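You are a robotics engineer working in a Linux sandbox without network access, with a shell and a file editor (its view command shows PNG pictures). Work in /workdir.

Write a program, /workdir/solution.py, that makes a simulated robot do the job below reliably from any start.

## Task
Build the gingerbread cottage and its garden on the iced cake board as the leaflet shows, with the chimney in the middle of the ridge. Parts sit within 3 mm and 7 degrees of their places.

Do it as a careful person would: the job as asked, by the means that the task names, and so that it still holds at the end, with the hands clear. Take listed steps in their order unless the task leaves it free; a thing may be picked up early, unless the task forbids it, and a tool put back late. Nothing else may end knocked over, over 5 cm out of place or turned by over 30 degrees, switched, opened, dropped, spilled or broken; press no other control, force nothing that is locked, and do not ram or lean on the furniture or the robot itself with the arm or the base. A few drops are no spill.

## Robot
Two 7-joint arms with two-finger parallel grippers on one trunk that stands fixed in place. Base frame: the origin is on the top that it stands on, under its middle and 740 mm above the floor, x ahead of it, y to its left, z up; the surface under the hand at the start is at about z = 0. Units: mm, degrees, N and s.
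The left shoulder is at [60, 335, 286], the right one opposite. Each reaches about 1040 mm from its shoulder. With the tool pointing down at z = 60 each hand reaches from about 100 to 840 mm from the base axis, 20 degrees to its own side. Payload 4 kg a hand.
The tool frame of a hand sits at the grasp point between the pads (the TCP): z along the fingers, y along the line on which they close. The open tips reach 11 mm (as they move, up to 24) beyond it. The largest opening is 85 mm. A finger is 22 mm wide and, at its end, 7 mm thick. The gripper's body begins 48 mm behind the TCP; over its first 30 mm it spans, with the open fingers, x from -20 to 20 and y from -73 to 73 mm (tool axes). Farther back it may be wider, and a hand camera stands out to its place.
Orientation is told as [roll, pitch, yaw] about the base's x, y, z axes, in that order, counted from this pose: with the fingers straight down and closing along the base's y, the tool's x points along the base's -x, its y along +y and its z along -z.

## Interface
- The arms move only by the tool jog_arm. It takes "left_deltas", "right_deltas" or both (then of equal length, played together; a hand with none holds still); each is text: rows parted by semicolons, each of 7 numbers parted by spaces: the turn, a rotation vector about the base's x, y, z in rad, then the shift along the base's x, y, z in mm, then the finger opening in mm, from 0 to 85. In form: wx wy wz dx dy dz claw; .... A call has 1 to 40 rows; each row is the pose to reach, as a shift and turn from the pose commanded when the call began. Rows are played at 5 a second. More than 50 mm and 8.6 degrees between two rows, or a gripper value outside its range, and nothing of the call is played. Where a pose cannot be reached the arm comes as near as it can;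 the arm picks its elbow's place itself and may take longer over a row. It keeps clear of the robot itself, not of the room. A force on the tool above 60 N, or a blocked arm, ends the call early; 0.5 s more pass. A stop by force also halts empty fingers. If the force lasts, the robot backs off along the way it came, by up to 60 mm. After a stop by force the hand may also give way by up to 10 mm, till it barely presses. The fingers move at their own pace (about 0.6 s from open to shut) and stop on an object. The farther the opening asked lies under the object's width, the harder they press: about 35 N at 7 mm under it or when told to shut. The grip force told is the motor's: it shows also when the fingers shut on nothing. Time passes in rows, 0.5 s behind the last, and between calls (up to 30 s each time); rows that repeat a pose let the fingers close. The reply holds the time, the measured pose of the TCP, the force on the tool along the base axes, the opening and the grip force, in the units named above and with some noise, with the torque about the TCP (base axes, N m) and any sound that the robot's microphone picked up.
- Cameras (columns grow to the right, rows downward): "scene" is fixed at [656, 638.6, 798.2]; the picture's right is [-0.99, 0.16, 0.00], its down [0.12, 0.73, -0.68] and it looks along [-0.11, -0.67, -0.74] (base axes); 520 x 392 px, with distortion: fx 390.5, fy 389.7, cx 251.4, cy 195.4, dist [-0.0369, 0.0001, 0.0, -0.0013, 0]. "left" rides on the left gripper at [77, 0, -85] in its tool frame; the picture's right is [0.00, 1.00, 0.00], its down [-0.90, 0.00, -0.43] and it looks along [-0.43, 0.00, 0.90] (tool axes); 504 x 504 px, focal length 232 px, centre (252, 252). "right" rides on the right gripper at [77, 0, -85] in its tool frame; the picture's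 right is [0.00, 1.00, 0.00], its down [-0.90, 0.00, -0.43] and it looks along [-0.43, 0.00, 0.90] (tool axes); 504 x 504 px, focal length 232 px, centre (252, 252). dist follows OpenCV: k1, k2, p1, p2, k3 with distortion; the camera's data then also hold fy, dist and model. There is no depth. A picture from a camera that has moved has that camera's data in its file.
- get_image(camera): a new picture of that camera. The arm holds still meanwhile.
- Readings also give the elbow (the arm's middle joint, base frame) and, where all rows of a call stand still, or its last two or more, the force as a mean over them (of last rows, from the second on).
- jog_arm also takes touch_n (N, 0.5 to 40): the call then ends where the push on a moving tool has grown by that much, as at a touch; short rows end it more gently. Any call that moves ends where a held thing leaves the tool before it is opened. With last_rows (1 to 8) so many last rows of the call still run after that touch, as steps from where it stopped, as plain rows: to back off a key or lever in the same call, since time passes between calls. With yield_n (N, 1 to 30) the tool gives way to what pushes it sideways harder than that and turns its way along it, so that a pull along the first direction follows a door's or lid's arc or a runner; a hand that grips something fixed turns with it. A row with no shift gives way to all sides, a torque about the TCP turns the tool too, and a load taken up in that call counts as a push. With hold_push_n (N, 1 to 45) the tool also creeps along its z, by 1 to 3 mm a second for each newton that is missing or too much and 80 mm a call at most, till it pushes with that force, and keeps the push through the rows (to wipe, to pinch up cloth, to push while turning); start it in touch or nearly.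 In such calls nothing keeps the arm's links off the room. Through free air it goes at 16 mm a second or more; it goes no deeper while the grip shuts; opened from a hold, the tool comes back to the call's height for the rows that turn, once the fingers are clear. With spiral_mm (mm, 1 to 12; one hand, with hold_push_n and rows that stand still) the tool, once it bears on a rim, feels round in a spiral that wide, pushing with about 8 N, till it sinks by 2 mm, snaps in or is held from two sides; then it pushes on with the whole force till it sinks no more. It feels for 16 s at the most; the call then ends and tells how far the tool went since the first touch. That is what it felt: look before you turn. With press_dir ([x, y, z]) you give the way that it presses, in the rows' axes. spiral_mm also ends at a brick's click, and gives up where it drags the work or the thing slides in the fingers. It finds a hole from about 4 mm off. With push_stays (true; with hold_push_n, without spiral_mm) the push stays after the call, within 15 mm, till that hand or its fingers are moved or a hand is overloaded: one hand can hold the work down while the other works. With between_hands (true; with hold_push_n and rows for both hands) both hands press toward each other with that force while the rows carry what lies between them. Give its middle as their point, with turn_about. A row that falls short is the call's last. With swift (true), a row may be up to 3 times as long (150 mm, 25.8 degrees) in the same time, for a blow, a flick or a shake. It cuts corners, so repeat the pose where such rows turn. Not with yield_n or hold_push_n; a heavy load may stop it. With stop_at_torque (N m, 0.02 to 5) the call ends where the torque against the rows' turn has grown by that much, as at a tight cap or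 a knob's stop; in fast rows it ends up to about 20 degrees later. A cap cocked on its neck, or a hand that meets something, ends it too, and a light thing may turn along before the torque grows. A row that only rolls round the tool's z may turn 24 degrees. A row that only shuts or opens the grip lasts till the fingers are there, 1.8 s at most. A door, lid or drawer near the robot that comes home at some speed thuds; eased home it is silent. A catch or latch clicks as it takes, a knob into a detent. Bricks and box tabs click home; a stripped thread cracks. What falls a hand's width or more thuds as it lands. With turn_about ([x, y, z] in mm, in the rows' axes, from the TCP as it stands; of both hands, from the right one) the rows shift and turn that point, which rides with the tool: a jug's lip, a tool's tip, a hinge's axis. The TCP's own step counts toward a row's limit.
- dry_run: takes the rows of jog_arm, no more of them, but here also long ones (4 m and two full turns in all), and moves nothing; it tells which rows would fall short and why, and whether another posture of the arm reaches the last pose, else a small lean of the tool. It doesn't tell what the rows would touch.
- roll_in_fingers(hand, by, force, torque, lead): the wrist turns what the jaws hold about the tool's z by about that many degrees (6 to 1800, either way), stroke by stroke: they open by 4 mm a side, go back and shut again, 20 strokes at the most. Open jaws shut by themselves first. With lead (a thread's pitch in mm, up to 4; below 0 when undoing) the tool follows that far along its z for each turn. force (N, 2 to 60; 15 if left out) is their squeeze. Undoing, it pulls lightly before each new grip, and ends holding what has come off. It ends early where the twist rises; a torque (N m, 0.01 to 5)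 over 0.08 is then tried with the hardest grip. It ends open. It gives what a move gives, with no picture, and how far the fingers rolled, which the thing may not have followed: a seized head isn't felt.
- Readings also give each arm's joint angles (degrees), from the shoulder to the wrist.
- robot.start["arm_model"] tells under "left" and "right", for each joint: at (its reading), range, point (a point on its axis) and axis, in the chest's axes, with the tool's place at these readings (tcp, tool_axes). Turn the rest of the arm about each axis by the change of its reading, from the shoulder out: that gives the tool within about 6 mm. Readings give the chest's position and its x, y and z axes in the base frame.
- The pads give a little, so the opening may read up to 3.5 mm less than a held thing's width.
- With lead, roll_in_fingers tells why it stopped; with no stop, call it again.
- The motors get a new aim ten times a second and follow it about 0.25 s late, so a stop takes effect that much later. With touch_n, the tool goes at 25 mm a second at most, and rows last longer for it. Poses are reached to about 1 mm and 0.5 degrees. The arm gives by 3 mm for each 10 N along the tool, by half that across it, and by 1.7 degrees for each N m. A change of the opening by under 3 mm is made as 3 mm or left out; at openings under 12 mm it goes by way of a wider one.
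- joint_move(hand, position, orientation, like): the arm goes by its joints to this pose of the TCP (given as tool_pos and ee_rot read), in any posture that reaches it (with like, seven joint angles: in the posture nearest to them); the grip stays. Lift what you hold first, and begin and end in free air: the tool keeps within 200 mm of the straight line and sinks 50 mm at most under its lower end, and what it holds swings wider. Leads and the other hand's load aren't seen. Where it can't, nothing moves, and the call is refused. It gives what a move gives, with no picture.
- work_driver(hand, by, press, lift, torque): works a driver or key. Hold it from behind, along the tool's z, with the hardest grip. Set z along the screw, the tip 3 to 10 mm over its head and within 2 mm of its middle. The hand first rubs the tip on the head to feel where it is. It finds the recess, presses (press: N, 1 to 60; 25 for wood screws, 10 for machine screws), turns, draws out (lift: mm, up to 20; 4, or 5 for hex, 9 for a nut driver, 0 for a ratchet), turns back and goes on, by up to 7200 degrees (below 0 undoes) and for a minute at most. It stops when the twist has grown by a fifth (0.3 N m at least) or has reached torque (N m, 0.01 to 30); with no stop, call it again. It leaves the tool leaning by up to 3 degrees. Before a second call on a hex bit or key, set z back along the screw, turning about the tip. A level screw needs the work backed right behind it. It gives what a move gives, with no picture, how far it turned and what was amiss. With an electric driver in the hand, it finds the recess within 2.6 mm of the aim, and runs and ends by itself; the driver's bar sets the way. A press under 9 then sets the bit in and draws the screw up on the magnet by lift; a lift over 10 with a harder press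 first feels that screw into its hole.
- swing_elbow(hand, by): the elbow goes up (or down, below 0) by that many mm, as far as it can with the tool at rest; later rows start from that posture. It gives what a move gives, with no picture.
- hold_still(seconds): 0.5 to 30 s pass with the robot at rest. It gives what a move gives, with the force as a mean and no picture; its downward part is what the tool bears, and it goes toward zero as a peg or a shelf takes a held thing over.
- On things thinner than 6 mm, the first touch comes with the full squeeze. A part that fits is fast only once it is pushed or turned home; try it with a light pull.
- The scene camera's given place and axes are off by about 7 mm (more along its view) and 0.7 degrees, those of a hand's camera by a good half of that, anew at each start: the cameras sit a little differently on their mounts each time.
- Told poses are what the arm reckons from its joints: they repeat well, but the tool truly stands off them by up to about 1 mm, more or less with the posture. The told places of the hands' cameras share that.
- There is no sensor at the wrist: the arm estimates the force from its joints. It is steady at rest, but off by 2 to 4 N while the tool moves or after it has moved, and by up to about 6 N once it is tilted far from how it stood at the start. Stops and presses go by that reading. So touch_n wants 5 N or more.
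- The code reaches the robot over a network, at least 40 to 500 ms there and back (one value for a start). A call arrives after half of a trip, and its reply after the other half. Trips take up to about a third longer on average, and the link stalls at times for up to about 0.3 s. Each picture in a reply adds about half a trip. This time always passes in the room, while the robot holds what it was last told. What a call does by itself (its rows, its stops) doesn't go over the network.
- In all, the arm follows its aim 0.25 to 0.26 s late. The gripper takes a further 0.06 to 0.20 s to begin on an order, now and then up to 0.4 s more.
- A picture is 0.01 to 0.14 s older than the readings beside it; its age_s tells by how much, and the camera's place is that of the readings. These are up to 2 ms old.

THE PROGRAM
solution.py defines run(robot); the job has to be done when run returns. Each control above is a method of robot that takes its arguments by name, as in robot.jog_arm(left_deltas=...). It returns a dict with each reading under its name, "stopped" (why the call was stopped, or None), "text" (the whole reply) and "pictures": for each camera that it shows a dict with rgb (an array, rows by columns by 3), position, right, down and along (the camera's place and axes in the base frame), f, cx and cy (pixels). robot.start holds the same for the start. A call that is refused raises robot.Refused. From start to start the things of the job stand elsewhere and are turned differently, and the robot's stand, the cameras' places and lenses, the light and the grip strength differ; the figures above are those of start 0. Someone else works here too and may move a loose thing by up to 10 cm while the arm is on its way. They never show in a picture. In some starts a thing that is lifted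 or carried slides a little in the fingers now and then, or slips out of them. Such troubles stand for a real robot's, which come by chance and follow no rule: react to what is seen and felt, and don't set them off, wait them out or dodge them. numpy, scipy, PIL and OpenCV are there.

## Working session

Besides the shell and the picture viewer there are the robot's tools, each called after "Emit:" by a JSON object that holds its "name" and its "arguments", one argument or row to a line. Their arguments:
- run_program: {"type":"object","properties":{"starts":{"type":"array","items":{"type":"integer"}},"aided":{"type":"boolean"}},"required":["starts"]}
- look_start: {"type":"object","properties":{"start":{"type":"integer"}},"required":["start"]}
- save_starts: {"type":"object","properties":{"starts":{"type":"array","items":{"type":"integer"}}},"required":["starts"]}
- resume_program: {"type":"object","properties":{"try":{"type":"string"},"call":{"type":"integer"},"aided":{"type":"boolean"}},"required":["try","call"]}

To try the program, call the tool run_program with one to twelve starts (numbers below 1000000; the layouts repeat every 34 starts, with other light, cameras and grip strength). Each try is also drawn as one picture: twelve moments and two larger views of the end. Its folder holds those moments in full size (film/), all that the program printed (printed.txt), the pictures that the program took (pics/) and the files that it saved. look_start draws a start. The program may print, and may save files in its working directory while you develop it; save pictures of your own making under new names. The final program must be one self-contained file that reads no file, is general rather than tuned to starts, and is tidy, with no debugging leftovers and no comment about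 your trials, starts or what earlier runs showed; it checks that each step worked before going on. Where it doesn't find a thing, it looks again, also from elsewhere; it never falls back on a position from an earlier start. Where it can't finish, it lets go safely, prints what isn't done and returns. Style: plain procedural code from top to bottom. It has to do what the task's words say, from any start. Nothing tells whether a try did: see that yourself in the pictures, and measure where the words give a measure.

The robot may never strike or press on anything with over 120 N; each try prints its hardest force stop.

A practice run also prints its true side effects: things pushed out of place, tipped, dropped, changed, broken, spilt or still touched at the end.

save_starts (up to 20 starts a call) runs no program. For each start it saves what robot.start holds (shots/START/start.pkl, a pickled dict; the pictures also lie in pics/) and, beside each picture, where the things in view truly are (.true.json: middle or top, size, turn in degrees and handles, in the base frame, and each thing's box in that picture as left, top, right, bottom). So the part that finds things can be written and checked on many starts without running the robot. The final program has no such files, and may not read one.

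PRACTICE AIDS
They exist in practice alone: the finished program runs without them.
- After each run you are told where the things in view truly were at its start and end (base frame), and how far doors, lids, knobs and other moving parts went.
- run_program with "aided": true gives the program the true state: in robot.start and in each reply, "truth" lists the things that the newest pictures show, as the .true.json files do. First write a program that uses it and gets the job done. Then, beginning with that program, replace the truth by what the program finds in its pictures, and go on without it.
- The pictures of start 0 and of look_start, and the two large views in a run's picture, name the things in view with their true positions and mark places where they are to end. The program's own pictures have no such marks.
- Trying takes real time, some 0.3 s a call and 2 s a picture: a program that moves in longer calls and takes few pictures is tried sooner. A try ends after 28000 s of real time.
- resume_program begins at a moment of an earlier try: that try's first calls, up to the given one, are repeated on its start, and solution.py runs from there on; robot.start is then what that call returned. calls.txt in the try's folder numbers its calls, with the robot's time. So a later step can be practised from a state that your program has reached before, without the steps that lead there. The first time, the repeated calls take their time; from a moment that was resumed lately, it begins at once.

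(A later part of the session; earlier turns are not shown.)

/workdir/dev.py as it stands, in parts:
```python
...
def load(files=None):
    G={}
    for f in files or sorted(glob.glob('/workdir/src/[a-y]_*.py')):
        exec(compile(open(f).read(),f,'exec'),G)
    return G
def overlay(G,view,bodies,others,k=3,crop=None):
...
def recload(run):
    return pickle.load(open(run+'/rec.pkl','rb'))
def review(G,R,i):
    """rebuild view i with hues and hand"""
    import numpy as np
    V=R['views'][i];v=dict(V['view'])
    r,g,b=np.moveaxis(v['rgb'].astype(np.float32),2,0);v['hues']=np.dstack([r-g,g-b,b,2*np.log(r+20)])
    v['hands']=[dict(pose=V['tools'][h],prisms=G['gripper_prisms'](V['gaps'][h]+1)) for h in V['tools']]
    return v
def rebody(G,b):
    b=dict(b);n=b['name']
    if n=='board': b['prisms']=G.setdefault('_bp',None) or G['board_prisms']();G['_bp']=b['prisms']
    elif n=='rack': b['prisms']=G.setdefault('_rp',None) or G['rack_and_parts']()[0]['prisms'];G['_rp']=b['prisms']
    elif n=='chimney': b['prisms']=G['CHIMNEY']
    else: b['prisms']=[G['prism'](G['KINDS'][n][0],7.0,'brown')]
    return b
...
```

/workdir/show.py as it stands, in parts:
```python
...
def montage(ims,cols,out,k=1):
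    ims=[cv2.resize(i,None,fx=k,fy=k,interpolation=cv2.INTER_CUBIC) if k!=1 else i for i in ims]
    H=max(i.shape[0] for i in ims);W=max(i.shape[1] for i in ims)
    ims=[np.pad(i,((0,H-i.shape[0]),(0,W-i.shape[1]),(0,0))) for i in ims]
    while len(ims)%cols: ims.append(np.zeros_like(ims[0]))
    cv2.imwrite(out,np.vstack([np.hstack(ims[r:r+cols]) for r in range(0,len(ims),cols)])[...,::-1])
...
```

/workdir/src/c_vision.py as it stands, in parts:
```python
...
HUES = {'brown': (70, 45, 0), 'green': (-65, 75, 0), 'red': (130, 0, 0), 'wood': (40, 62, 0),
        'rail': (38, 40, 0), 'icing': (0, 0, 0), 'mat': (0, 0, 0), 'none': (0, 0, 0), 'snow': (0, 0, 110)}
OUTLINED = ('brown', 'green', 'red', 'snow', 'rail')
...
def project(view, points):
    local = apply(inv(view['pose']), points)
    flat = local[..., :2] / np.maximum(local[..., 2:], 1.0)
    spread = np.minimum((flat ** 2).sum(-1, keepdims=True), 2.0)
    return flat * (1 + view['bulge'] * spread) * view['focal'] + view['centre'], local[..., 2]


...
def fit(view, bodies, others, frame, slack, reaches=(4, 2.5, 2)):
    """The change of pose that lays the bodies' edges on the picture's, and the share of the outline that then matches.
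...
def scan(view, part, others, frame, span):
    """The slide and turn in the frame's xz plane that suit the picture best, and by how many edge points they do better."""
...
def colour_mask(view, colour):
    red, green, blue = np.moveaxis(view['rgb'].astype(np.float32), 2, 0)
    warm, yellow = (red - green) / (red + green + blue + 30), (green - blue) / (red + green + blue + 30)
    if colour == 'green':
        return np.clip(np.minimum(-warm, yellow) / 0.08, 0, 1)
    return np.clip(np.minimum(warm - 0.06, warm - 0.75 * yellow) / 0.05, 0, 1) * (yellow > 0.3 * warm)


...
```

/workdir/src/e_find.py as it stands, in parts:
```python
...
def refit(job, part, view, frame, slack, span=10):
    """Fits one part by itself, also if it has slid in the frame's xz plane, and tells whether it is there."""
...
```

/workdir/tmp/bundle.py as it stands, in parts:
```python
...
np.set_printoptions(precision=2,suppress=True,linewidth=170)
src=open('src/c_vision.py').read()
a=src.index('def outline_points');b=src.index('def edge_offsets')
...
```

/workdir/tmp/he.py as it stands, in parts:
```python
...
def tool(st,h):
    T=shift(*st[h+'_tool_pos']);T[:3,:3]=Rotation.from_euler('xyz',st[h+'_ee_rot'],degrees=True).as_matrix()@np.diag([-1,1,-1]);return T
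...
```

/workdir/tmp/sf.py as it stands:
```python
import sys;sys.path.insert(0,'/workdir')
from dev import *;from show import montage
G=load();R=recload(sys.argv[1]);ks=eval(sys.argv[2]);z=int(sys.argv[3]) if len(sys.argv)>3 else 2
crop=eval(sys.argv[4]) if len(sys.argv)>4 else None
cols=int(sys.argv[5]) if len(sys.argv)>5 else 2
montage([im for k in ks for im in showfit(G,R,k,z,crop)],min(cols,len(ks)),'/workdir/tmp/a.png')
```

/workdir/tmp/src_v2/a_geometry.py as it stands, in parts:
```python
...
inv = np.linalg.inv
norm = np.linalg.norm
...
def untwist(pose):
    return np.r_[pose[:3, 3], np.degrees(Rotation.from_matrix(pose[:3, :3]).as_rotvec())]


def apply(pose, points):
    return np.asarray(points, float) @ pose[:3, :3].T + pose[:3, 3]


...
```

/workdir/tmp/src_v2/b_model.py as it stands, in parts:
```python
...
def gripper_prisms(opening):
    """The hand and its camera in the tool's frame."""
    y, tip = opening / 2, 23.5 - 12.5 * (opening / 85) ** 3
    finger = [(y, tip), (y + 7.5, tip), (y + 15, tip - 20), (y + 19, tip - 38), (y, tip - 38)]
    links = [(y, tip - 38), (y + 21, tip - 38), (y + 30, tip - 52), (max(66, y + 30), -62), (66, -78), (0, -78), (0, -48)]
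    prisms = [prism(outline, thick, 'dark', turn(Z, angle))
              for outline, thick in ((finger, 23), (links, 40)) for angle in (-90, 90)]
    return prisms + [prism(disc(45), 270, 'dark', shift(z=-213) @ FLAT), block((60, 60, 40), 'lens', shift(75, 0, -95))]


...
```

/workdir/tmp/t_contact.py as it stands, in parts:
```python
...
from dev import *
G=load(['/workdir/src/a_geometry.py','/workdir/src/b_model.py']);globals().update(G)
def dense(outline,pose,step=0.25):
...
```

```bash
cd /workdir && python3 tmp/sf.py runs/017_start24 "[80,84,85,89]" 3 "(160,130,340,430)" 4; sed -n '/^1[0-9][0-9]  INSPECT/,$p' runs/017_start28/log.txt | grep -E "spot|chimney|swing|JOINTS|rack m" | cut -c1-150 | tail -n 60
```

```text
113   fit 54 v 34 rack m 0.89 [-0.19  0.28  0.18 -0.05  0.24  0.07] 
121   fit 56 v 35 rack m 0.85 [ 0.46 -0.23  0.19  0.08  0.18  0.05] 
137   swing left like [-70.  26. -67.  94.  24.  76.  89.] got [ 2.  1.  3. -2.  1. -0.  1.] 
139   fit 72 v 40 rack m 0.92 [ 0.14 -1.28 -0.5  -0.04  0.13 -0.05] 
143   fit 74 v 41 rack m 0.83 [-0.14 -0.23  0.37  0.01  0.12  0.02] 
160   swing right like [-68.  26. -66.  94.  24.  76.  89.] got [ 2.  0.  4. -1. -1. -1.  2.] 
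162   fit 91 v 46 rack m 0.91 [-0.51  1.67  0.04  0.01  0.14  0.  ] 
162   spot no [   0.    0. -480.] 
164   fit 93 v 47 rack m 0.90 [ 0.57  0.52  0.01  0.05  0.18 -0.11] 
164   fit 94 v 47 chimney m 0.36 [-0.27  0.93  0.1  -0.06 -0.04 -4.58] true-est [   7.9 -409.2  292.1] yaw 2 tilt 88
164   spot yes [224.1  181.96  15.7 ] true-est [   7.9 -409.2  292.1] yaw 2 tilt 88
166   fit 95 v 48 rack m 0.84 [-0.66 -0.77 -0.31 -0.04 -0.05 -0.12] 
166   spot no [224.1  181.96  15.7 ] 
168   fit 98 v 49 rack m 0.93 [-0.07  0.46 -0.05  0.03 -0.14  0.15] 
168   spot no [224.1  181.96  15.7 ] 
170   swing left like [-70.  26. -67.  94.  24.  76.  89.] got [ 2.  1.  3. -2.  1. -0.  1.] 
172   fit 101 v 50 rack m 0.90 [ 0.42 -0.9  -0.1  -0.08  0.21  0.02] 
172   spot no [224.1  181.96  15.7 ] 
174   fit 103 v 51 rack m 0.90 [-0.5   0.22  0.09 -0.07  0.26  0.06] 
174   spot no [224.1  181.96  15.7 ] 
176   fit 106 v 52 rack m 0.91 [ 1.21  0.04  0.47  0.01  0.06 -0.09] 
176   spot no [224.1  181.96  15.7 ] 
178   swing right like [-68.  26. -66.  94.  24.  76.  89.] got [ 2.  0.  4. -1. -0. -1.  2.] 
180   fit 109 v 53 rack m 0.90 [-0.58  0.69  0.08  0.    0.05  0.06] 
180   spot no [224.1  181.96  15.7 ] 
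182   fit 111 v 54 rack m 0.89 [ 0.44  0.36  0.05 -0.01  0.05  0.03] 
182   spot no [224.1  181.96  15.7 ] 
184   fit 114 v 55 rack m 0.87 [-0.97 -0.21 -0.05 -0.02 -0.04 -0.12] 
184   spot no [224.1  181.96  15.7 ] 
186   swing left like [-70.  26. -67.  94.  24.  76.  89.] got [ 2.  1.  4. -2.  0. -0.  1.] 
188   fit 117 v 56 rack m 0.87 [ 0.2  -0.7  -0.05 -0.01 -0.03  0.16] 
188   spot no [224.1  181.96  15.7 ] 
190   fit 119 v 57 rack m 0.86 [-0.54 -0.03 -0.26  0.08 -0.03 -0.12] 
190   spot no [224.1  181.96  15.7 ] 
192   fit 122 v 58 rack m 0.89 [ 1.22 -0.01  0.06 -0.02  0.03  0.03] 
192   fit 123 v 58 chimney m 0.17 [ 1.76  1.75 -0.04 -0.01  0.02 -0.8 ] true-est [  36.1  -24.7 1047.2] yaw 81 tilt 88
192   spot yes [ 701.33 -653.87   11.56] true-est [ -36.1   24.7 1047.2] yaw 81 tilt 88
194   fit 124 v 59 rack m 0.00 [ 0.  0.  0.  0.  0. -0.] 
194   fit 125 v 59 rack m 0.00 [ 0.    0.01  0.   -0.   -0.    0.01] 
194   fit 126 v 59 chimney m 0.09 [-1.16  1.53 -0.16 -0.02  0.03  2.7 ] true-est [ -14.2 -948.  -477.1] yaw 53 tilt 88
194   spot no [ 701.33 -653.87   11.56] 
196   swing right like [-68.  26. -66.  94.  24.  76.  89.] got [ 1.  1.  2. -1.  0. -0.  1.] 
198   fit 129 v 60 rack m 0.90 [-0.44  0.46  0.1   0.18  0.41 -0.06] 
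198   spot no [ 701.33 -653.87   11.56] 
200   fit 131 v 61 rack m 0.90 [ 1.38  1.1  -0.29 -0.17  0.18 -0.12] 
200   fit 132 v 61 chimney m 0.33 [ 0.1  -0.4  -0.04  0.02  0.03 -0.03] true-est [   6.7 -415.3  259.2] yaw -5 tilt 88
200   spot no [ 701.33 -653.87   11.56] 
202   fit 135 v 62 rack m 0.89 [-2.13 -1.55 -0.11  0.    0.07  0.13] 
202   spot no [ 701.33 -653.87   11.56] 
204   swing left like [-70.  26. -67.  94.  24.  76.  89.] got [ 3.  1.  4. -2.  0. -0.  2.] 
206   fit 138 v 63 rack m 0.88 [ 1.03 -0.63  0.07  0.06  0.28  0.08] 
206   fit 139 v 63 chimney m 0.12 [ 1.82  1.33  0.03 -0.01 -0.01 -1.03] true-est [ -20.9 -719.6 -729.2] yaw 33 tilt 88
206   spot no [ 701.33 -653.87   11.56] 
208   fit 141 v 64 rack m 0.90 [-0.58 -0.14 -0.39  0.09  0.23  0.04] 
208   spot no [ 701.33 -653.87   11.56] 
210   fit 144 v 65 rack m 0.90 [ 0.85  0.   -0.05  0.01  0.06 -0.03] 
210   fit 145 v 65 chimney m 0.11 [ 2.04 -0.58  0.24  0.01  0.   -2.18] true-est [  28.7  167.7 1027.8] yaw -2 tilt 88
210   spot no [ 701.33 -653.87   11.56] 
212   swing right like [-68.  26. -66.  94.  24.  76.  89.] got [ 2.  1.  3. -1. -0. -1.  2.] 
```

View /workdir/tmp/a.png

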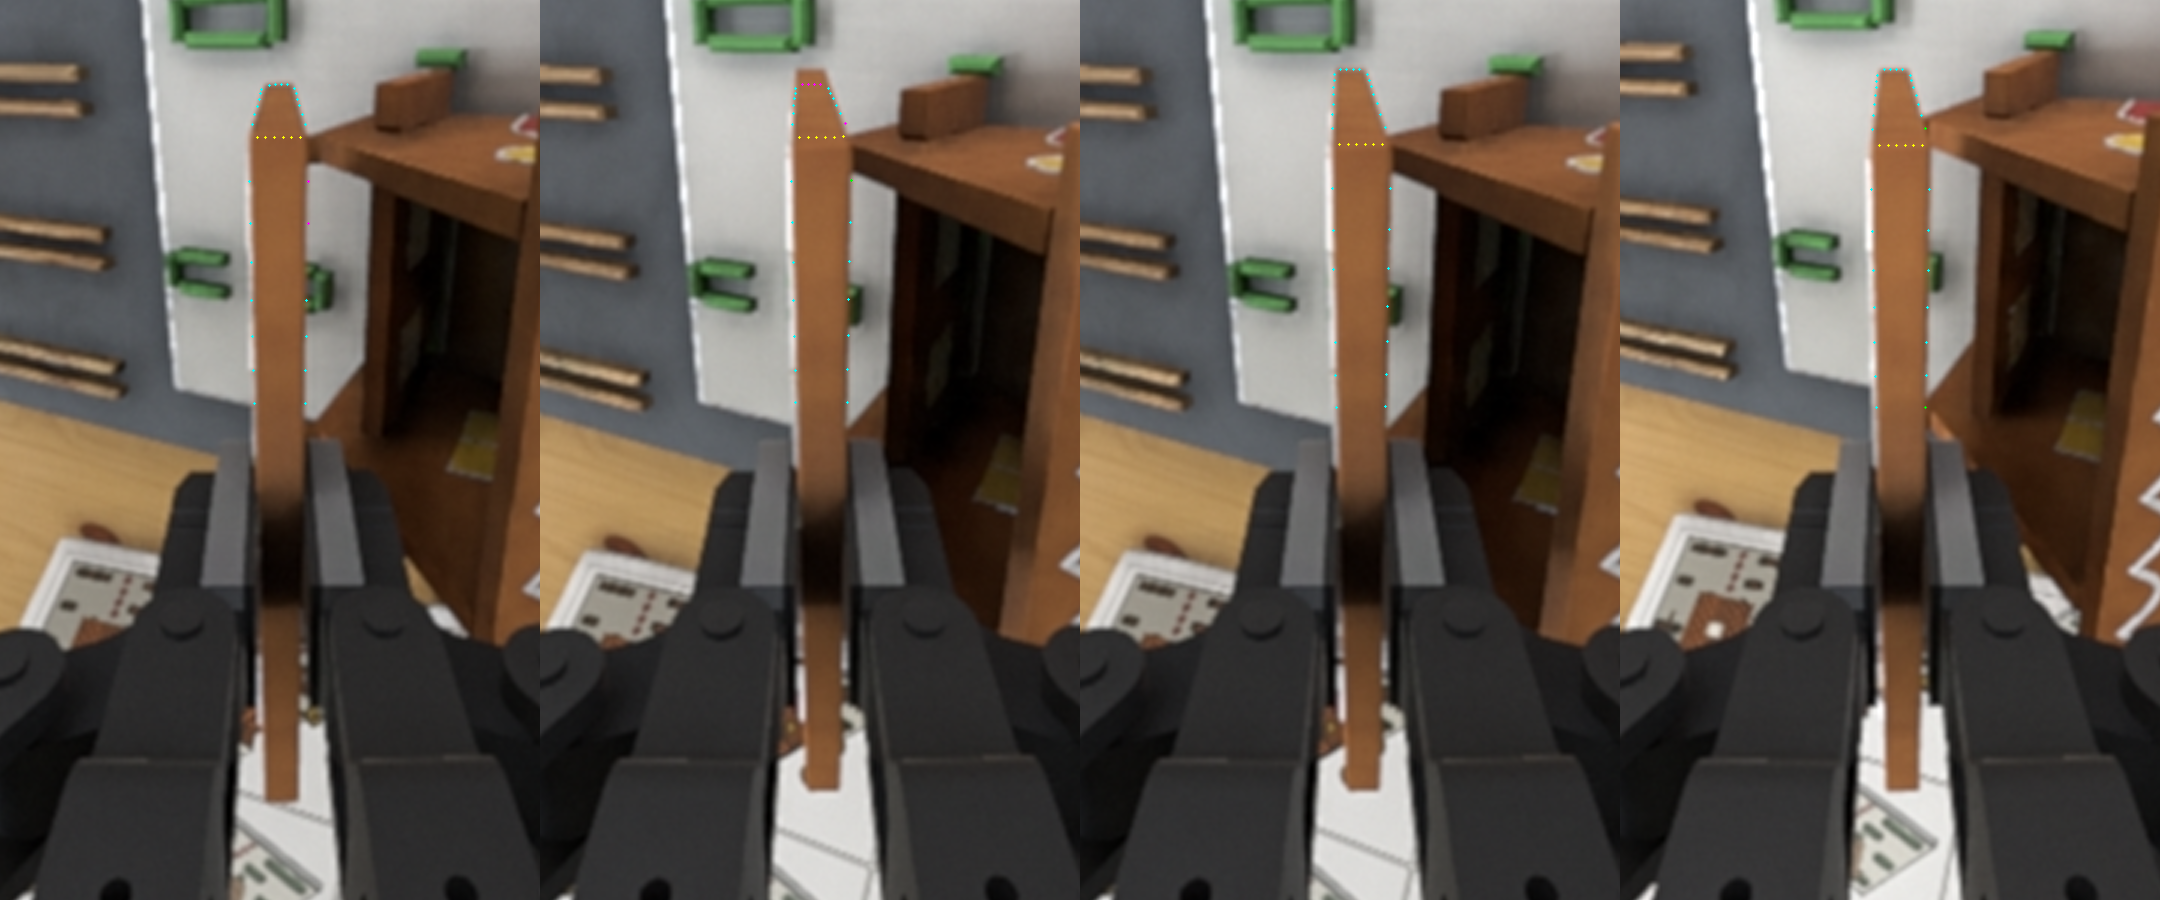

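```bash
cd /workdir && cat > tmp/t_gap.py <<'EOF'
import sys;sys.path.insert(0,'/workdir')
from dev import *;from show import montage
G=load();globals().update(G);np.set_printoptions(precision=1,suppress=True,linewidth=200)
R=recload('runs/017_start24');ims=[]
for i in (44,42,17):
    V=R['views'][i];v=review(G,R,i);tool=V['tools'][V['cam']]
    im=cv2.resize(v['rgb'][250:,130:374],None,fx=3,fy=3,interpolation=cv2.INTER_CUBIC)
    for z in (-20,-30,-40,-48,-55,-60,-65,-70):
        for y in (-8,8):
            p=project(v,apply(tool,(20,y,z)))[0];q=((p-(130,250))*3).astype(int)
            cv2.circle(im,tuple(q),2,(255,0,255),-1)
        cv2.putText(im,str(z),(q[0]+6,q[1]+4),0,0.45,(0,255,0),1)
    ims.append(im);print(V['gaps'])
montage(ims,3,'tmp/a.png')
EOF
python3 tmp/t_gap.py
```

```text
{'left': 13.6, 'right': 6.8}
{'left': 13.6, 'right': 13.6}
{'left': 13.6, 'right': 6.8}
```

View /workdir/tmp/a.png

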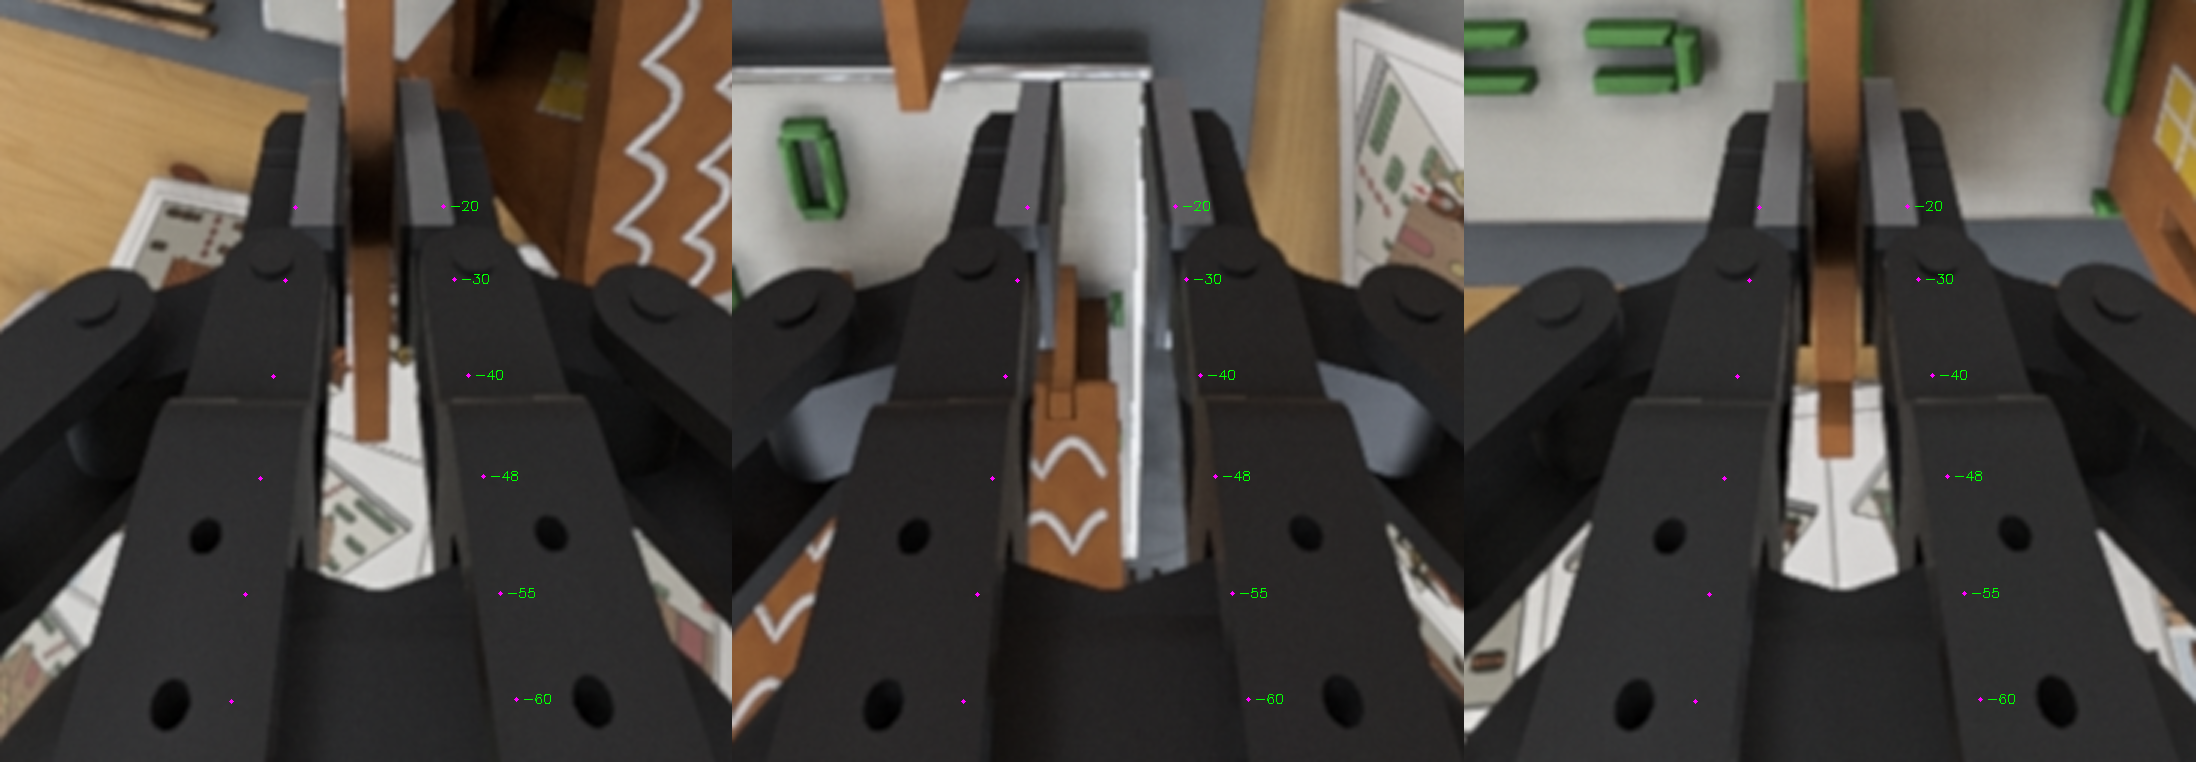

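```bash
cd /workdir && cp -r src tmp/src_v3 && python3 - <<'EOF'
def sub(f,a,b):
    s=open(f).read(); assert s.count(a)==1,(f,a,s.count(a)); open(f,'w').write(s.replace(a,b))
sub('src/b_model.py',"""(max(66, y + 30), -62), (66, -78), (0, -78), (0, -48)]""","""(max(66, y + 30), -62), (66, -78), (0, -78),
             (0, -52), (3.4, -52)]""")
sub('src/c_vision.py',"""'none': (0, 0, 0), 'snow': (0, 0, 110)}""","""'none': (0, 0, 0), 'snow': (0, 0, 110), 'paper': (0, 0, 110)}""")
EOF
cat > tmp/t_hold2.py <<'EOF'
"""replays the held-part estimate through each carry with old and new code"""
import sys,glob;sys.path.insert(0,'/workdir')
from dev import *
import numpy as np
np.set_printoptions(precision=1,suppress=True,linewidth=200)
Gs=[load(sorted(glob.glob('tmp/src_v3/[a-y]_*.py'))),load()];inv=np.linalg.inv;norm=np.linalg.norm
E=[]
for run in sys.argv[1:]:
    R=recload(run);done=set();held=[None,None];last=None
    for k,F in enumerate(R['fits']):
        b=F['bodies'][0]
        if b.get('on') not in ('left','right') or F['view'] in done: continue
        done.add(F['view']);V=R['views'][F['view']];tool=V['tools'][b['on']]
        T=[t for t in V['truth'] or [] if b['name'].split()[-1] in t['name'] and b['name'].split()[0] in t['name']]
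        if not T: continue
        if last!=F['view']-1: held=[inv(tool)@b['pose']]*2
        last=F['view'];out=[]
        for n,G in enumerate(Gs):
            v=review(G,R,F['view']);part=rebody(G,b);part['pose']=tool@held[n];others=[rebody(G,o) for o in F['others']]
            job=dict(rack=others[0],board=others[1],parts=others[2:]+[part])
            ok=G['refit'](job,part,v,F['frame'],F['slack']);held[n]=inv(tool)@part['pose']
            c=G['middle_of'](part)[:3,3];t=min(T,key=lambda t:norm(t['centre']-c))
            out.append((ok,(t['centre']-c)@part['pose'][:3,:3]))
        E.append([o[1] for o in out])
        if max(abs(o[1][[0,2]]).max() for o in out)>2.3 or not out[1][0]: print(run[5:],k,b['name'],*[f'{o[0]} {o[1]}' for o in out],sep=' | ',flush=True)
print(len(E),np.sqrt(np.mean(np.square(E),0)).round(2).tolist())
EOF
(timeout 560 python3 tmp/t_hold2.py runs/017_start{24,8,9,17,22} runs/016_start13 > tmp/p1.txt 2>&1 &) ; timeout 560 python3 tmp/t_hold2.py runs/015_start{6,11,12,15} runs/016_start16 runs/017_start{29,1} > tmp/p2.txt 2>&1; sleep 10; cat tmp/p1.txt tmp/p2.txt
```

```text
017_start24 | 84 | roof slab | True [0.1 0.1 4.4] | True [ 0.6 -0.1  1.4]
017_start24 | 89 | roof slab | True [-0.3 -0.1  4.9] | True [ 0.3 -0.3  1.8]
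017_start24 | 93 | roof slab | True [0.1 0.3 4.7] | True [0.7 0.1 1.5]
017_start24 | 97 | roof slab | True [-0.6  0.5  6.4] | True [-0.   0.4  1.5]
017_start24 | 102 | roof slab | True [-0.2  0.6  6.4] | True [0.3 0.4 1.5]
017_start24 | 106 | roof slab | True [-0.4  0.2  6. ] | True [ 0.1 -0.1  1.1]
017_start24 | 110 | roof slab | True [-0.5  0.   6.1] | True [-0.  -0.2  1.3]
017_start8 | 76 | roof slab | True [-1.9  0.8  0.3] | True [-2.   0.9  2.3]
017_start8 | 84 | roof slab | True [-1.3  1.7  0.3] | True [-1.5  1.6  2.4]
017_start9 | 122 | chimney | True [ 1.  -0.4  3.1] | True [ 1.  -0.4  3.1]
017_start9 | 125 | chimney | True [ 0.6 -0.7  3.8] | True [ 0.6 -0.7  3.8]
017_start9 | 132 | chimney | True [ 0.1 -0.1  2.9] | True [ 0.1 -0.1  2.9]
017_start17 | 15 | wall | True [-1.6 -0.9 -2.8] | True [-0.6 -0.9  0.2]
017_start17 | 67 | roof slab | True [ 0.9 -0.3  2.4] | True [ 1.  -0.2  2.2]
017_start17 | 75 | roof slab | True [0.2 0.2 2.4] | True [0.2 0.2 2. ]
017_start17 | 174 | cat | False [-0.6 -0.9  0.2] | False [-0.6 -0.9  0.2]
016_start13 | 126 | upper tree half | True [-0.1 -0.9 -3.4] | True [-0.  -1.  -2.8]
016_start13 | 129 | upper tree half | True [-0.8 -0.5 -4.1] | True [-0.3 -0.5 -2.4]
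016_start13 | 131 | upper tree half | True [-0.9 -0.5 -3.4] | True [-0.8 -0.5 -2.3]
016_start13 | 133 | upper tree half | True [-0.5 -1.1 -4.1] | True [-0.5 -1.1 -3.1]
241 [[0.78, 0.67, 1.45], [0.77, 0.69, 1.11]]
015_start6 | 30 | wall | True [-0.1  0.7 -3.3] | True [0.6 0.7 0.1]
015_start6 | 33 | wall | True [ 0.3 -0.1 -3. ] | True [ 1.  -0.2  0.4]
015_start6 | 35 | wall | True [ 0.4  0.1 -2.7] | True [0.9 0.1 0.6]
015_start6 | 169 | cat | False [-0.7 -0.8  0.1] | False [-0.7 -0.8  0.1]
015_start11 | 27 | wall | True [-1.4  1.2 -0.3] | True [-2.   1.  -4.3]
015_start12 | 162 | upper tree half | True [-1.8 -0.2  1.1] | True [-2.6 -0.2  4.2]
015_start12 | 164 | upper tree half | True [-1.4 -0.   0.6] | True [-2.2  0.   3.7]
015_start12 | 166 | upper tree half | True [-1.2 -0.2  0.9] | True [-2.1 -0.2  4.1]
015_start12 | 168 | upper tree half | True [-2.1  0.3  0.5] | True [-3.7  0.3  3.2]
015_start12 | 204 | cat | False [-1.3 -0.9 -0.1] | False [-1.3 -0.9 -0.1]
016_start16 | 141 | upper tree half | True [-2.6 -0.9  0.9] | True [-2.6 -0.9  0.9]
016_start16 | 145 | upper tree half | True [-2.4 -0.5  0.6] | True [-2.4 -0.5  0.6]
017_start1 | 68 | roof slab | True [ 1.3 -0.8 -4.2] | True [ 1.6 -0.7 -3.1]
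017_start1 | 74 | roof slab | True [ 1.6 -1.1 -4.7] | True [ 1.5 -1.1 -3.4]
017_start1 | 78 | roof slab | True [ 0.7 -1.3 -4. ] | True [ 0.5 -1.2 -2.7]
017_start1 | 82 | roof slab | True [-0.3  2.2 -3.5] | True [-1.1  2.   1.1]
017_start1 | 84 | roof slab | True [ 0.3  1.1 -2.7] | True [-0.5  1.   1.6]
314 [[0.96, 0.85, 0.87], [1.0, 0.85, 0.99]]
```

```bash
cd /workdir && cat > tmp/t_hold3.py <<'EOF'
import sys,glob;sys.path.insert(0,'/workdir')
from dev import *;from show import montage
G=load();globals().update(G);np.set_printoptions(precision=1,suppress=True,linewidth=200)
ims=[]
for run,k in eval(sys.argv[1]):
    R=recload('runs/'+run);F=R['fits'][k];v=review(G,R,F['view']);part=rebody(G,F['bodies'][0]);O=[rebody(G,o) for o in F['others']]
    c,m=fit(v,[part],O,F['frame'],F['slack'],(6,4,2.5,2));p1=dict(part,pose=c@part['pose'])
    j,g=scan(v,p1,O,c@F['frame'],10);print(run,k,round(m,2),untwist(inv(F['frame'])@c@F['frame']),round(g,1),untwist(inv(c@F['frame'])@j@c@F['frame']))
    ims.append(overlay(G,v,[p1],O,3,(200,130,305,450)))
    refit(dict(rack=O[0],board=O[1],parts=O[2:]+[part]),part,v,F['frame'],F['slack']);ims.append(overlay(G,v,[part],O,3,(200,130,305,450)))
montage(ims,len(ims),'tmp/a.png')
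EOF
python3 tmp/t_hold3.py "[('015_start11',27),('015_start12',162),('016_start13',126),('017_start1',68)]"
```

```text
015_start11 27 0.76 [ 0.3 -0.1 -0.3 -0.4  0.1  0.1] 11.0 [ 0. -0. -5. -0.  2. -0.]
015_start12 162 0.8 [-0.   0.4 -0.2  0.6  0.2  0. ] 5.0 [-1.  0.  3. -0. -0.  0.]
016_start13 126 0.76 [-0.3  0.4 -0.3  0.3  0.1  0. ] 4.0 [ 0. -0. -3.  0.  0. -0.]
017_start1 68 0.52 [-0.1  0.3 -0.2  3.1 -0.  -0.1] 9.3 [ 2. -0. -2.  0. -3. -0.]
```

View /workdir/tmp/a.png

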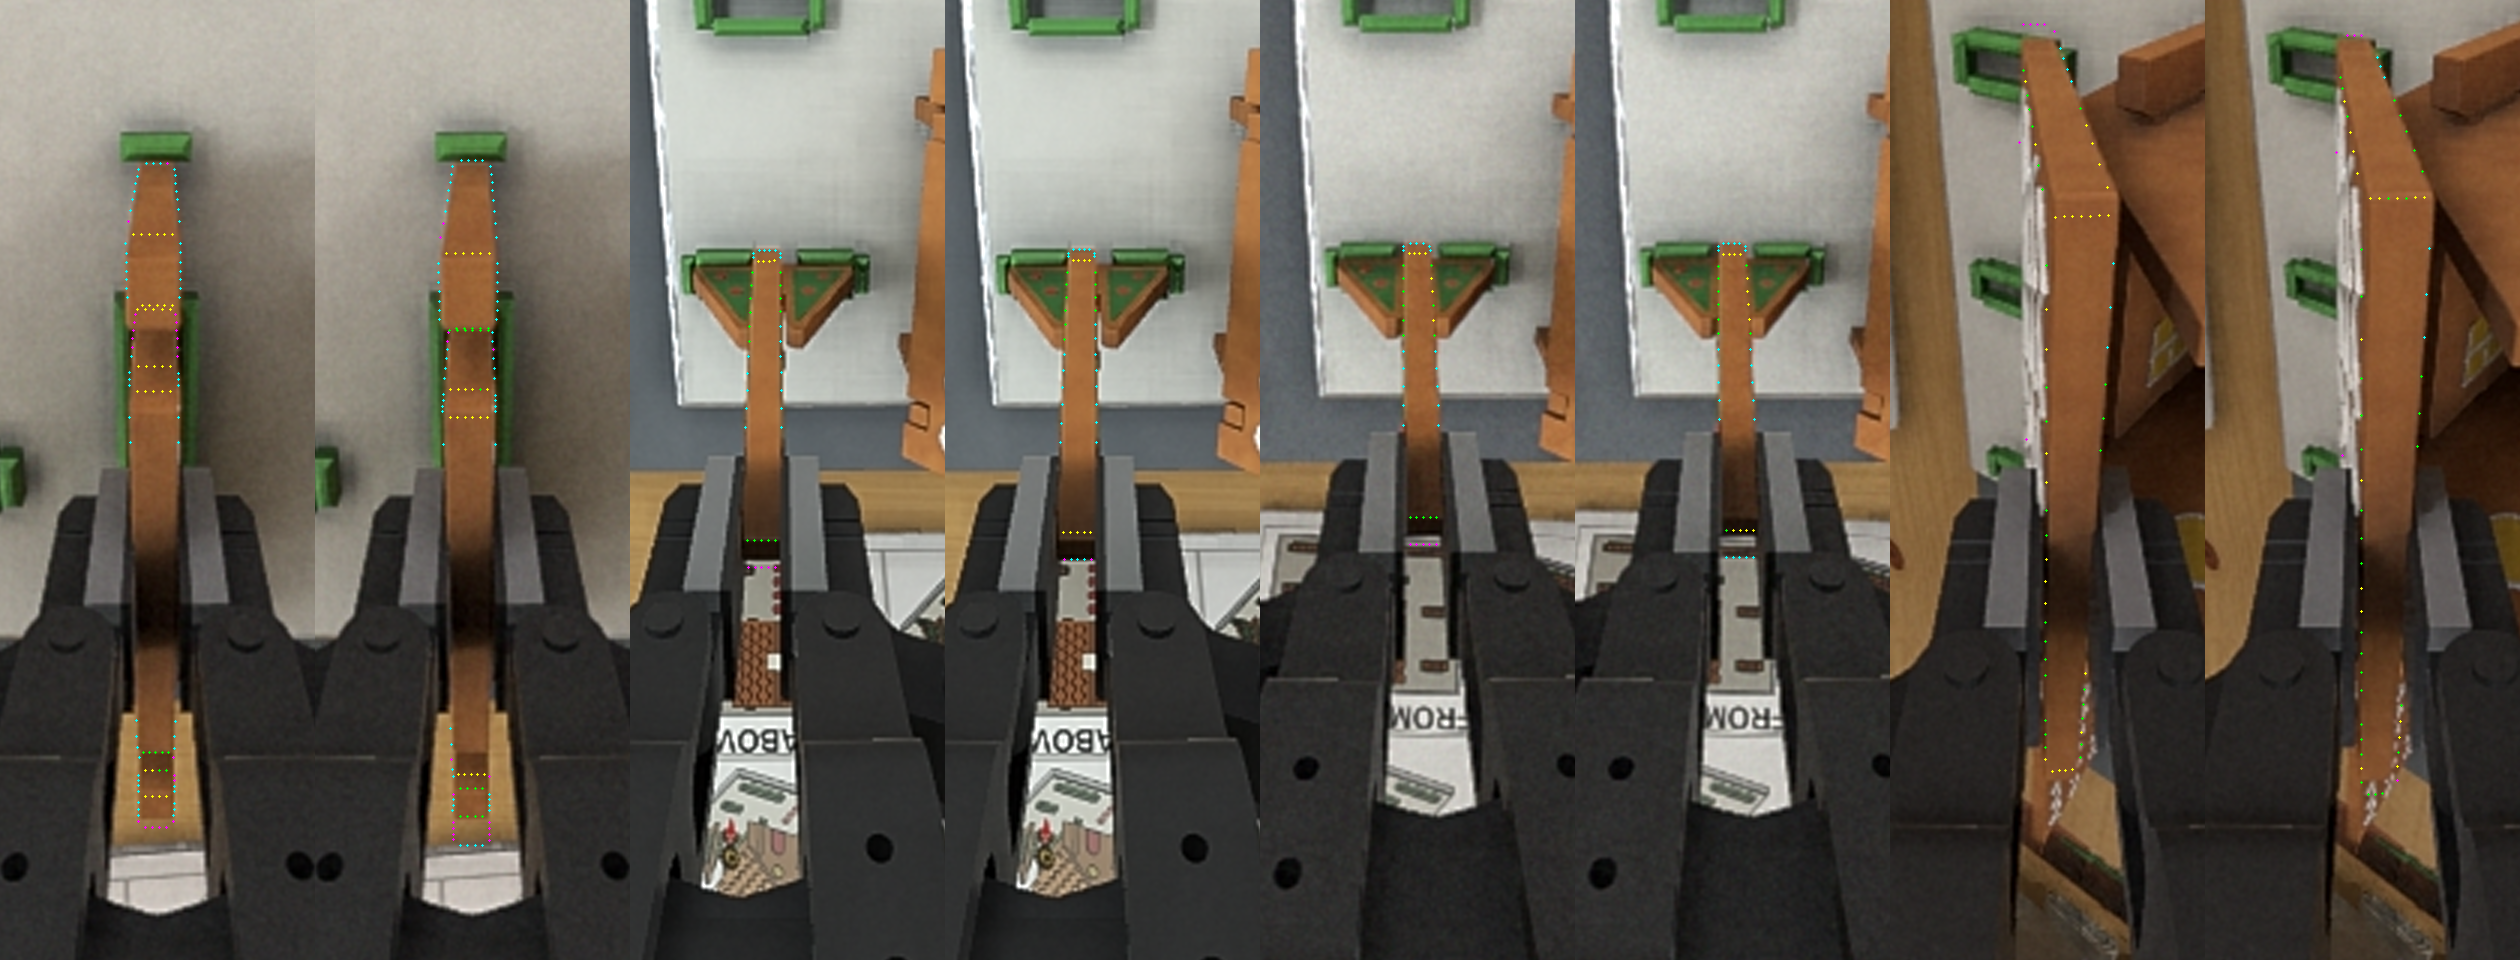

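```bash
cd /workdir && python3 - <<'EOF'
def sub(f,a,b):
    s=open(f).read(); assert s.count(a)==1,(f,a,s.count(a)); open(f,'w').write(s.replace(a,b))
sub('src/b_model.py','''    """The hand and its camera in the tool's frame."""
    y, tip = opening / 2, 23.5 - 12.5 * (opening / 85) ** 3
    finger = [(y, tip), (y + 7.5, tip), (y + 15, tip - 20), (y + 19, tip - 38), (y, tip - 38)]
''','''    """The hand and its camera in the tool's frame. A narrow gap between the pads is too dark to see into."""
    y, tip = opening / 2, 23.5 - 12.5 * (opening / 85) ** 3
    pad = y if opening > 10 else 0
    finger = [(pad, tip), (y + 7.5, tip), (y + 15, tip - 20), (y + 19, tip - 38), (pad, tip - 38)]
''')
EOF
cat > tmp/t_c10.py <<'EOF'
import sys;sys.path.insert(0,'/workdir')
from dev import *;from show import montage
G=load();globals().update(G);np.set_printoptions(precision=1,suppress=True,linewidth=200)
R=recload(sys.argv[1]);ims=[];C=np.array(eval(sys.argv[3]),float)
for i in eval(sys.argv[2]):
    v=review(G,R,i);im=v['rgb'].copy();p,d=project(v,C);cv2.circle(im,tuple(p.astype(int)),30,(255,0,255),1);cv2.putText(im,str(i),(4,16),0,0.6,(255,0,255),2);ims.append(im)
montage(ims,4,'tmp/a.png')
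EOF
python3 tmp/t_c10.py runs/017_start28 "[46,47,49,53,54,55,60,62]" "(680,394,16)"
```

```text
(no output)
```

View /workdir/tmp/a.png

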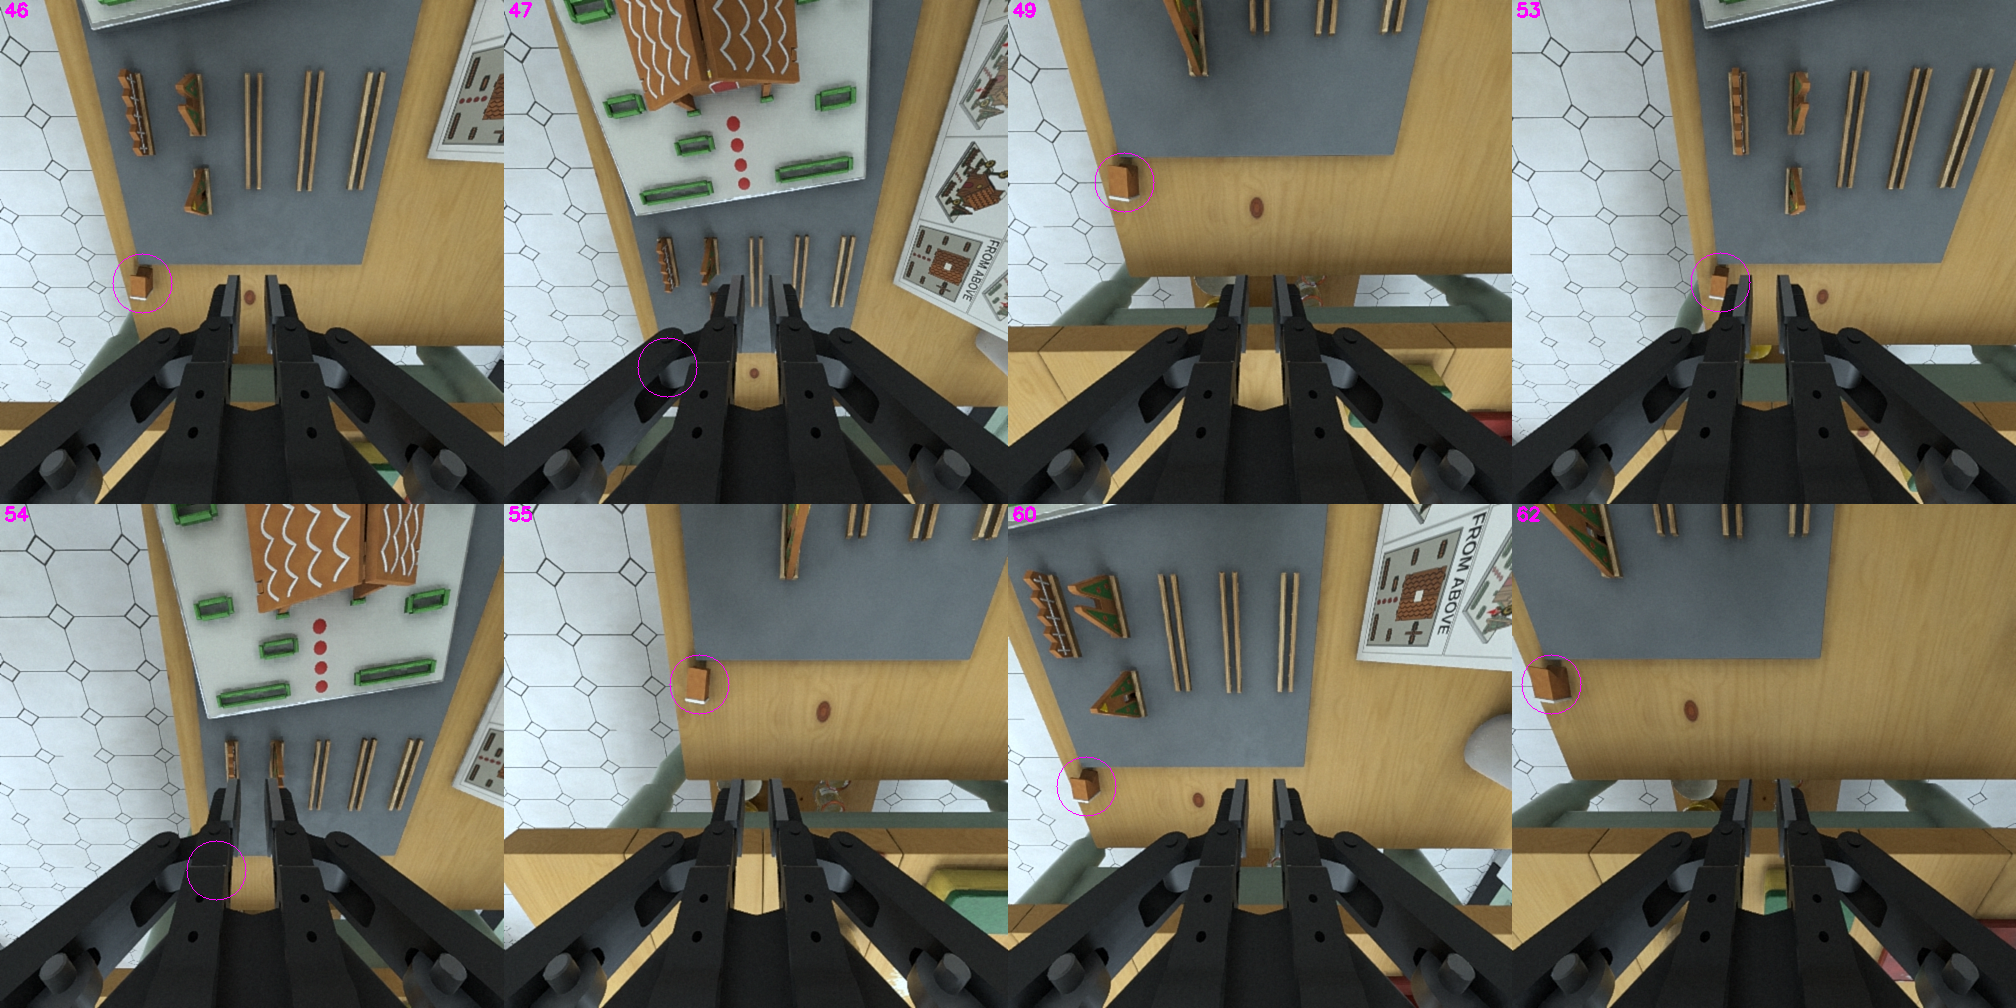

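```bash
cd /workdir && cat > tmp/t_c11.py <<'EOF'
import sys;sys.path.insert(0,'/workdir')
from dev import *;from show import montage
G=load();globals().update(G);np.set_printoptions(precision=2,suppress=True,linewidth=200)
R=recload(sys.argv[1]);ims=[];C=np.array(eval(sys.argv[3]),float)
for i in eval(sys.argv[2]):
    v=review(G,R,i);p,d=project(v,C);x,y=np.clip(p.astype(int),50,453);c=(slice(y-50,y+50),slice(x-50,x+50))
    b=colour_mask(v,'brown');r,g,bl=v['rgb'][int(p[1])-4,int(p[0])].astype(float);s=r+g+bl+30
    r2,g2,b2=v['rgb'][int(p[1]),int(p[0])+45].astype(float);s2=r2+g2+b2+30
    print(i,(r,g,bl),'warm %.3f yellow %.3f'%((r-g)/s,(g-bl)/s),'wood',(r2,g2,b2),'warm %.3f yellow %.3f'%((r2-g2)/s2,(g2-b2)/s2),'mat',np.median(v['rgb'][60:70,250:260].reshape(-1,3),0))
    ims+= [cv2.resize(v['rgb'][c],None,fx=4,fy=4),cv2.resize((np.dstack([b]*3)[c]*255).astype(np.uint8),None,fx=4,fy=4)]
montage(ims,4,'tmp/a.png')
EOF
python3 tmp/t_c11.py runs/017_start28 "[46,49,55,62]" "(680,394,16)"; cat tmp/t_chim.py
```

```text
46 (np.float64(161.0), np.float64(115.0), np.float64(66.0)) warm 0.124 yellow 0.132 wood (np.float64(171.0), np.float64(146.0), np.float64(94.0)) warm 0.057 yellow 0.118 mat [73. 80. 84.]
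49 (np.float64(161.0), np.float64(113.0), np.float64(66.0)) warm 0.130 yellow 0.127 wood (np.float64(163.0), np.float64(138.0), np.float64(89.0)) warm 0.060 yellow 0.117 mat [81. 90. 94.]
55 (np.float64(165.0), np.float64(116.0), np.float64(66.0)) warm 0.130 yellow 0.133 wood (np.float64(171.0), np.float64(146.0), np.float64(93.0)) warm 0.057 yellow 0.120 mat [86. 94. 98.]
62 (np.float64(91.0), np.float64(58.0), np.float64(28.0)) warm 0.159 yellow 0.145 wood (np.float64(151.0), np.float64(128.0), np.float64(79.0)) warm 0.059 yellow 0.126 mat [72. 81. 85.]
import sys;sys.path.insert(0,'/workdir')
from dev import *;from show import montage
G=load();globals().update(G);np.set_printoptions(precision=1,suppress=True,linewidth=200)
ims=[]
for run in sys.argv[1:]:
    R=recload(run);ids=[i for i,V in enumerate(R['views']) if not any(b['name']=='chimney' for b in V['bodies'])]
    k=ids[-1]
    for i in (9,k-3,k-2,k-1,k+1):
        V=R['views'][i]
        if V['cam']=='scene': continue
        v=review(G,R,i);B=[rebody(G,b) for b in V['bodies'] if b['name']!='chimney']
        ch=dict(kind='chimney',pose=shift(z=-500),prisms=CHIMNEY,on='lost')
        job=dict(rack=B[0],board=B[1],parts=B[2:]+[ch],chimney=ch)
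        locate(job,'rack',v);t0=time.time();ok=spot_chimney(job,v)
        T=[t for t in V['truth'] if 'chim' in t['name']]
        if ok:
            P=ch['pose'];up=P[2,2]>.7
            print(run[-7:],i,apply(P,(0,0,20)),'tilt %.0f yaw %.0f'%(np.degrees(np.arccos(P[2,2])),heading(P) if up else np.degrees(np.arctan2(P[1,2],P[0,2]))),'|',T and (T[0]['centre'],T[0]['yaw'],T[0]['tilt']),'%.1fs'%(time.time()-t0))
        else:
            px=T and project(v,np.array(T[0]['centre']))[0]
            print(run[-7:],i,'none',px,'%.1fs'%(time.time()-t0))
```

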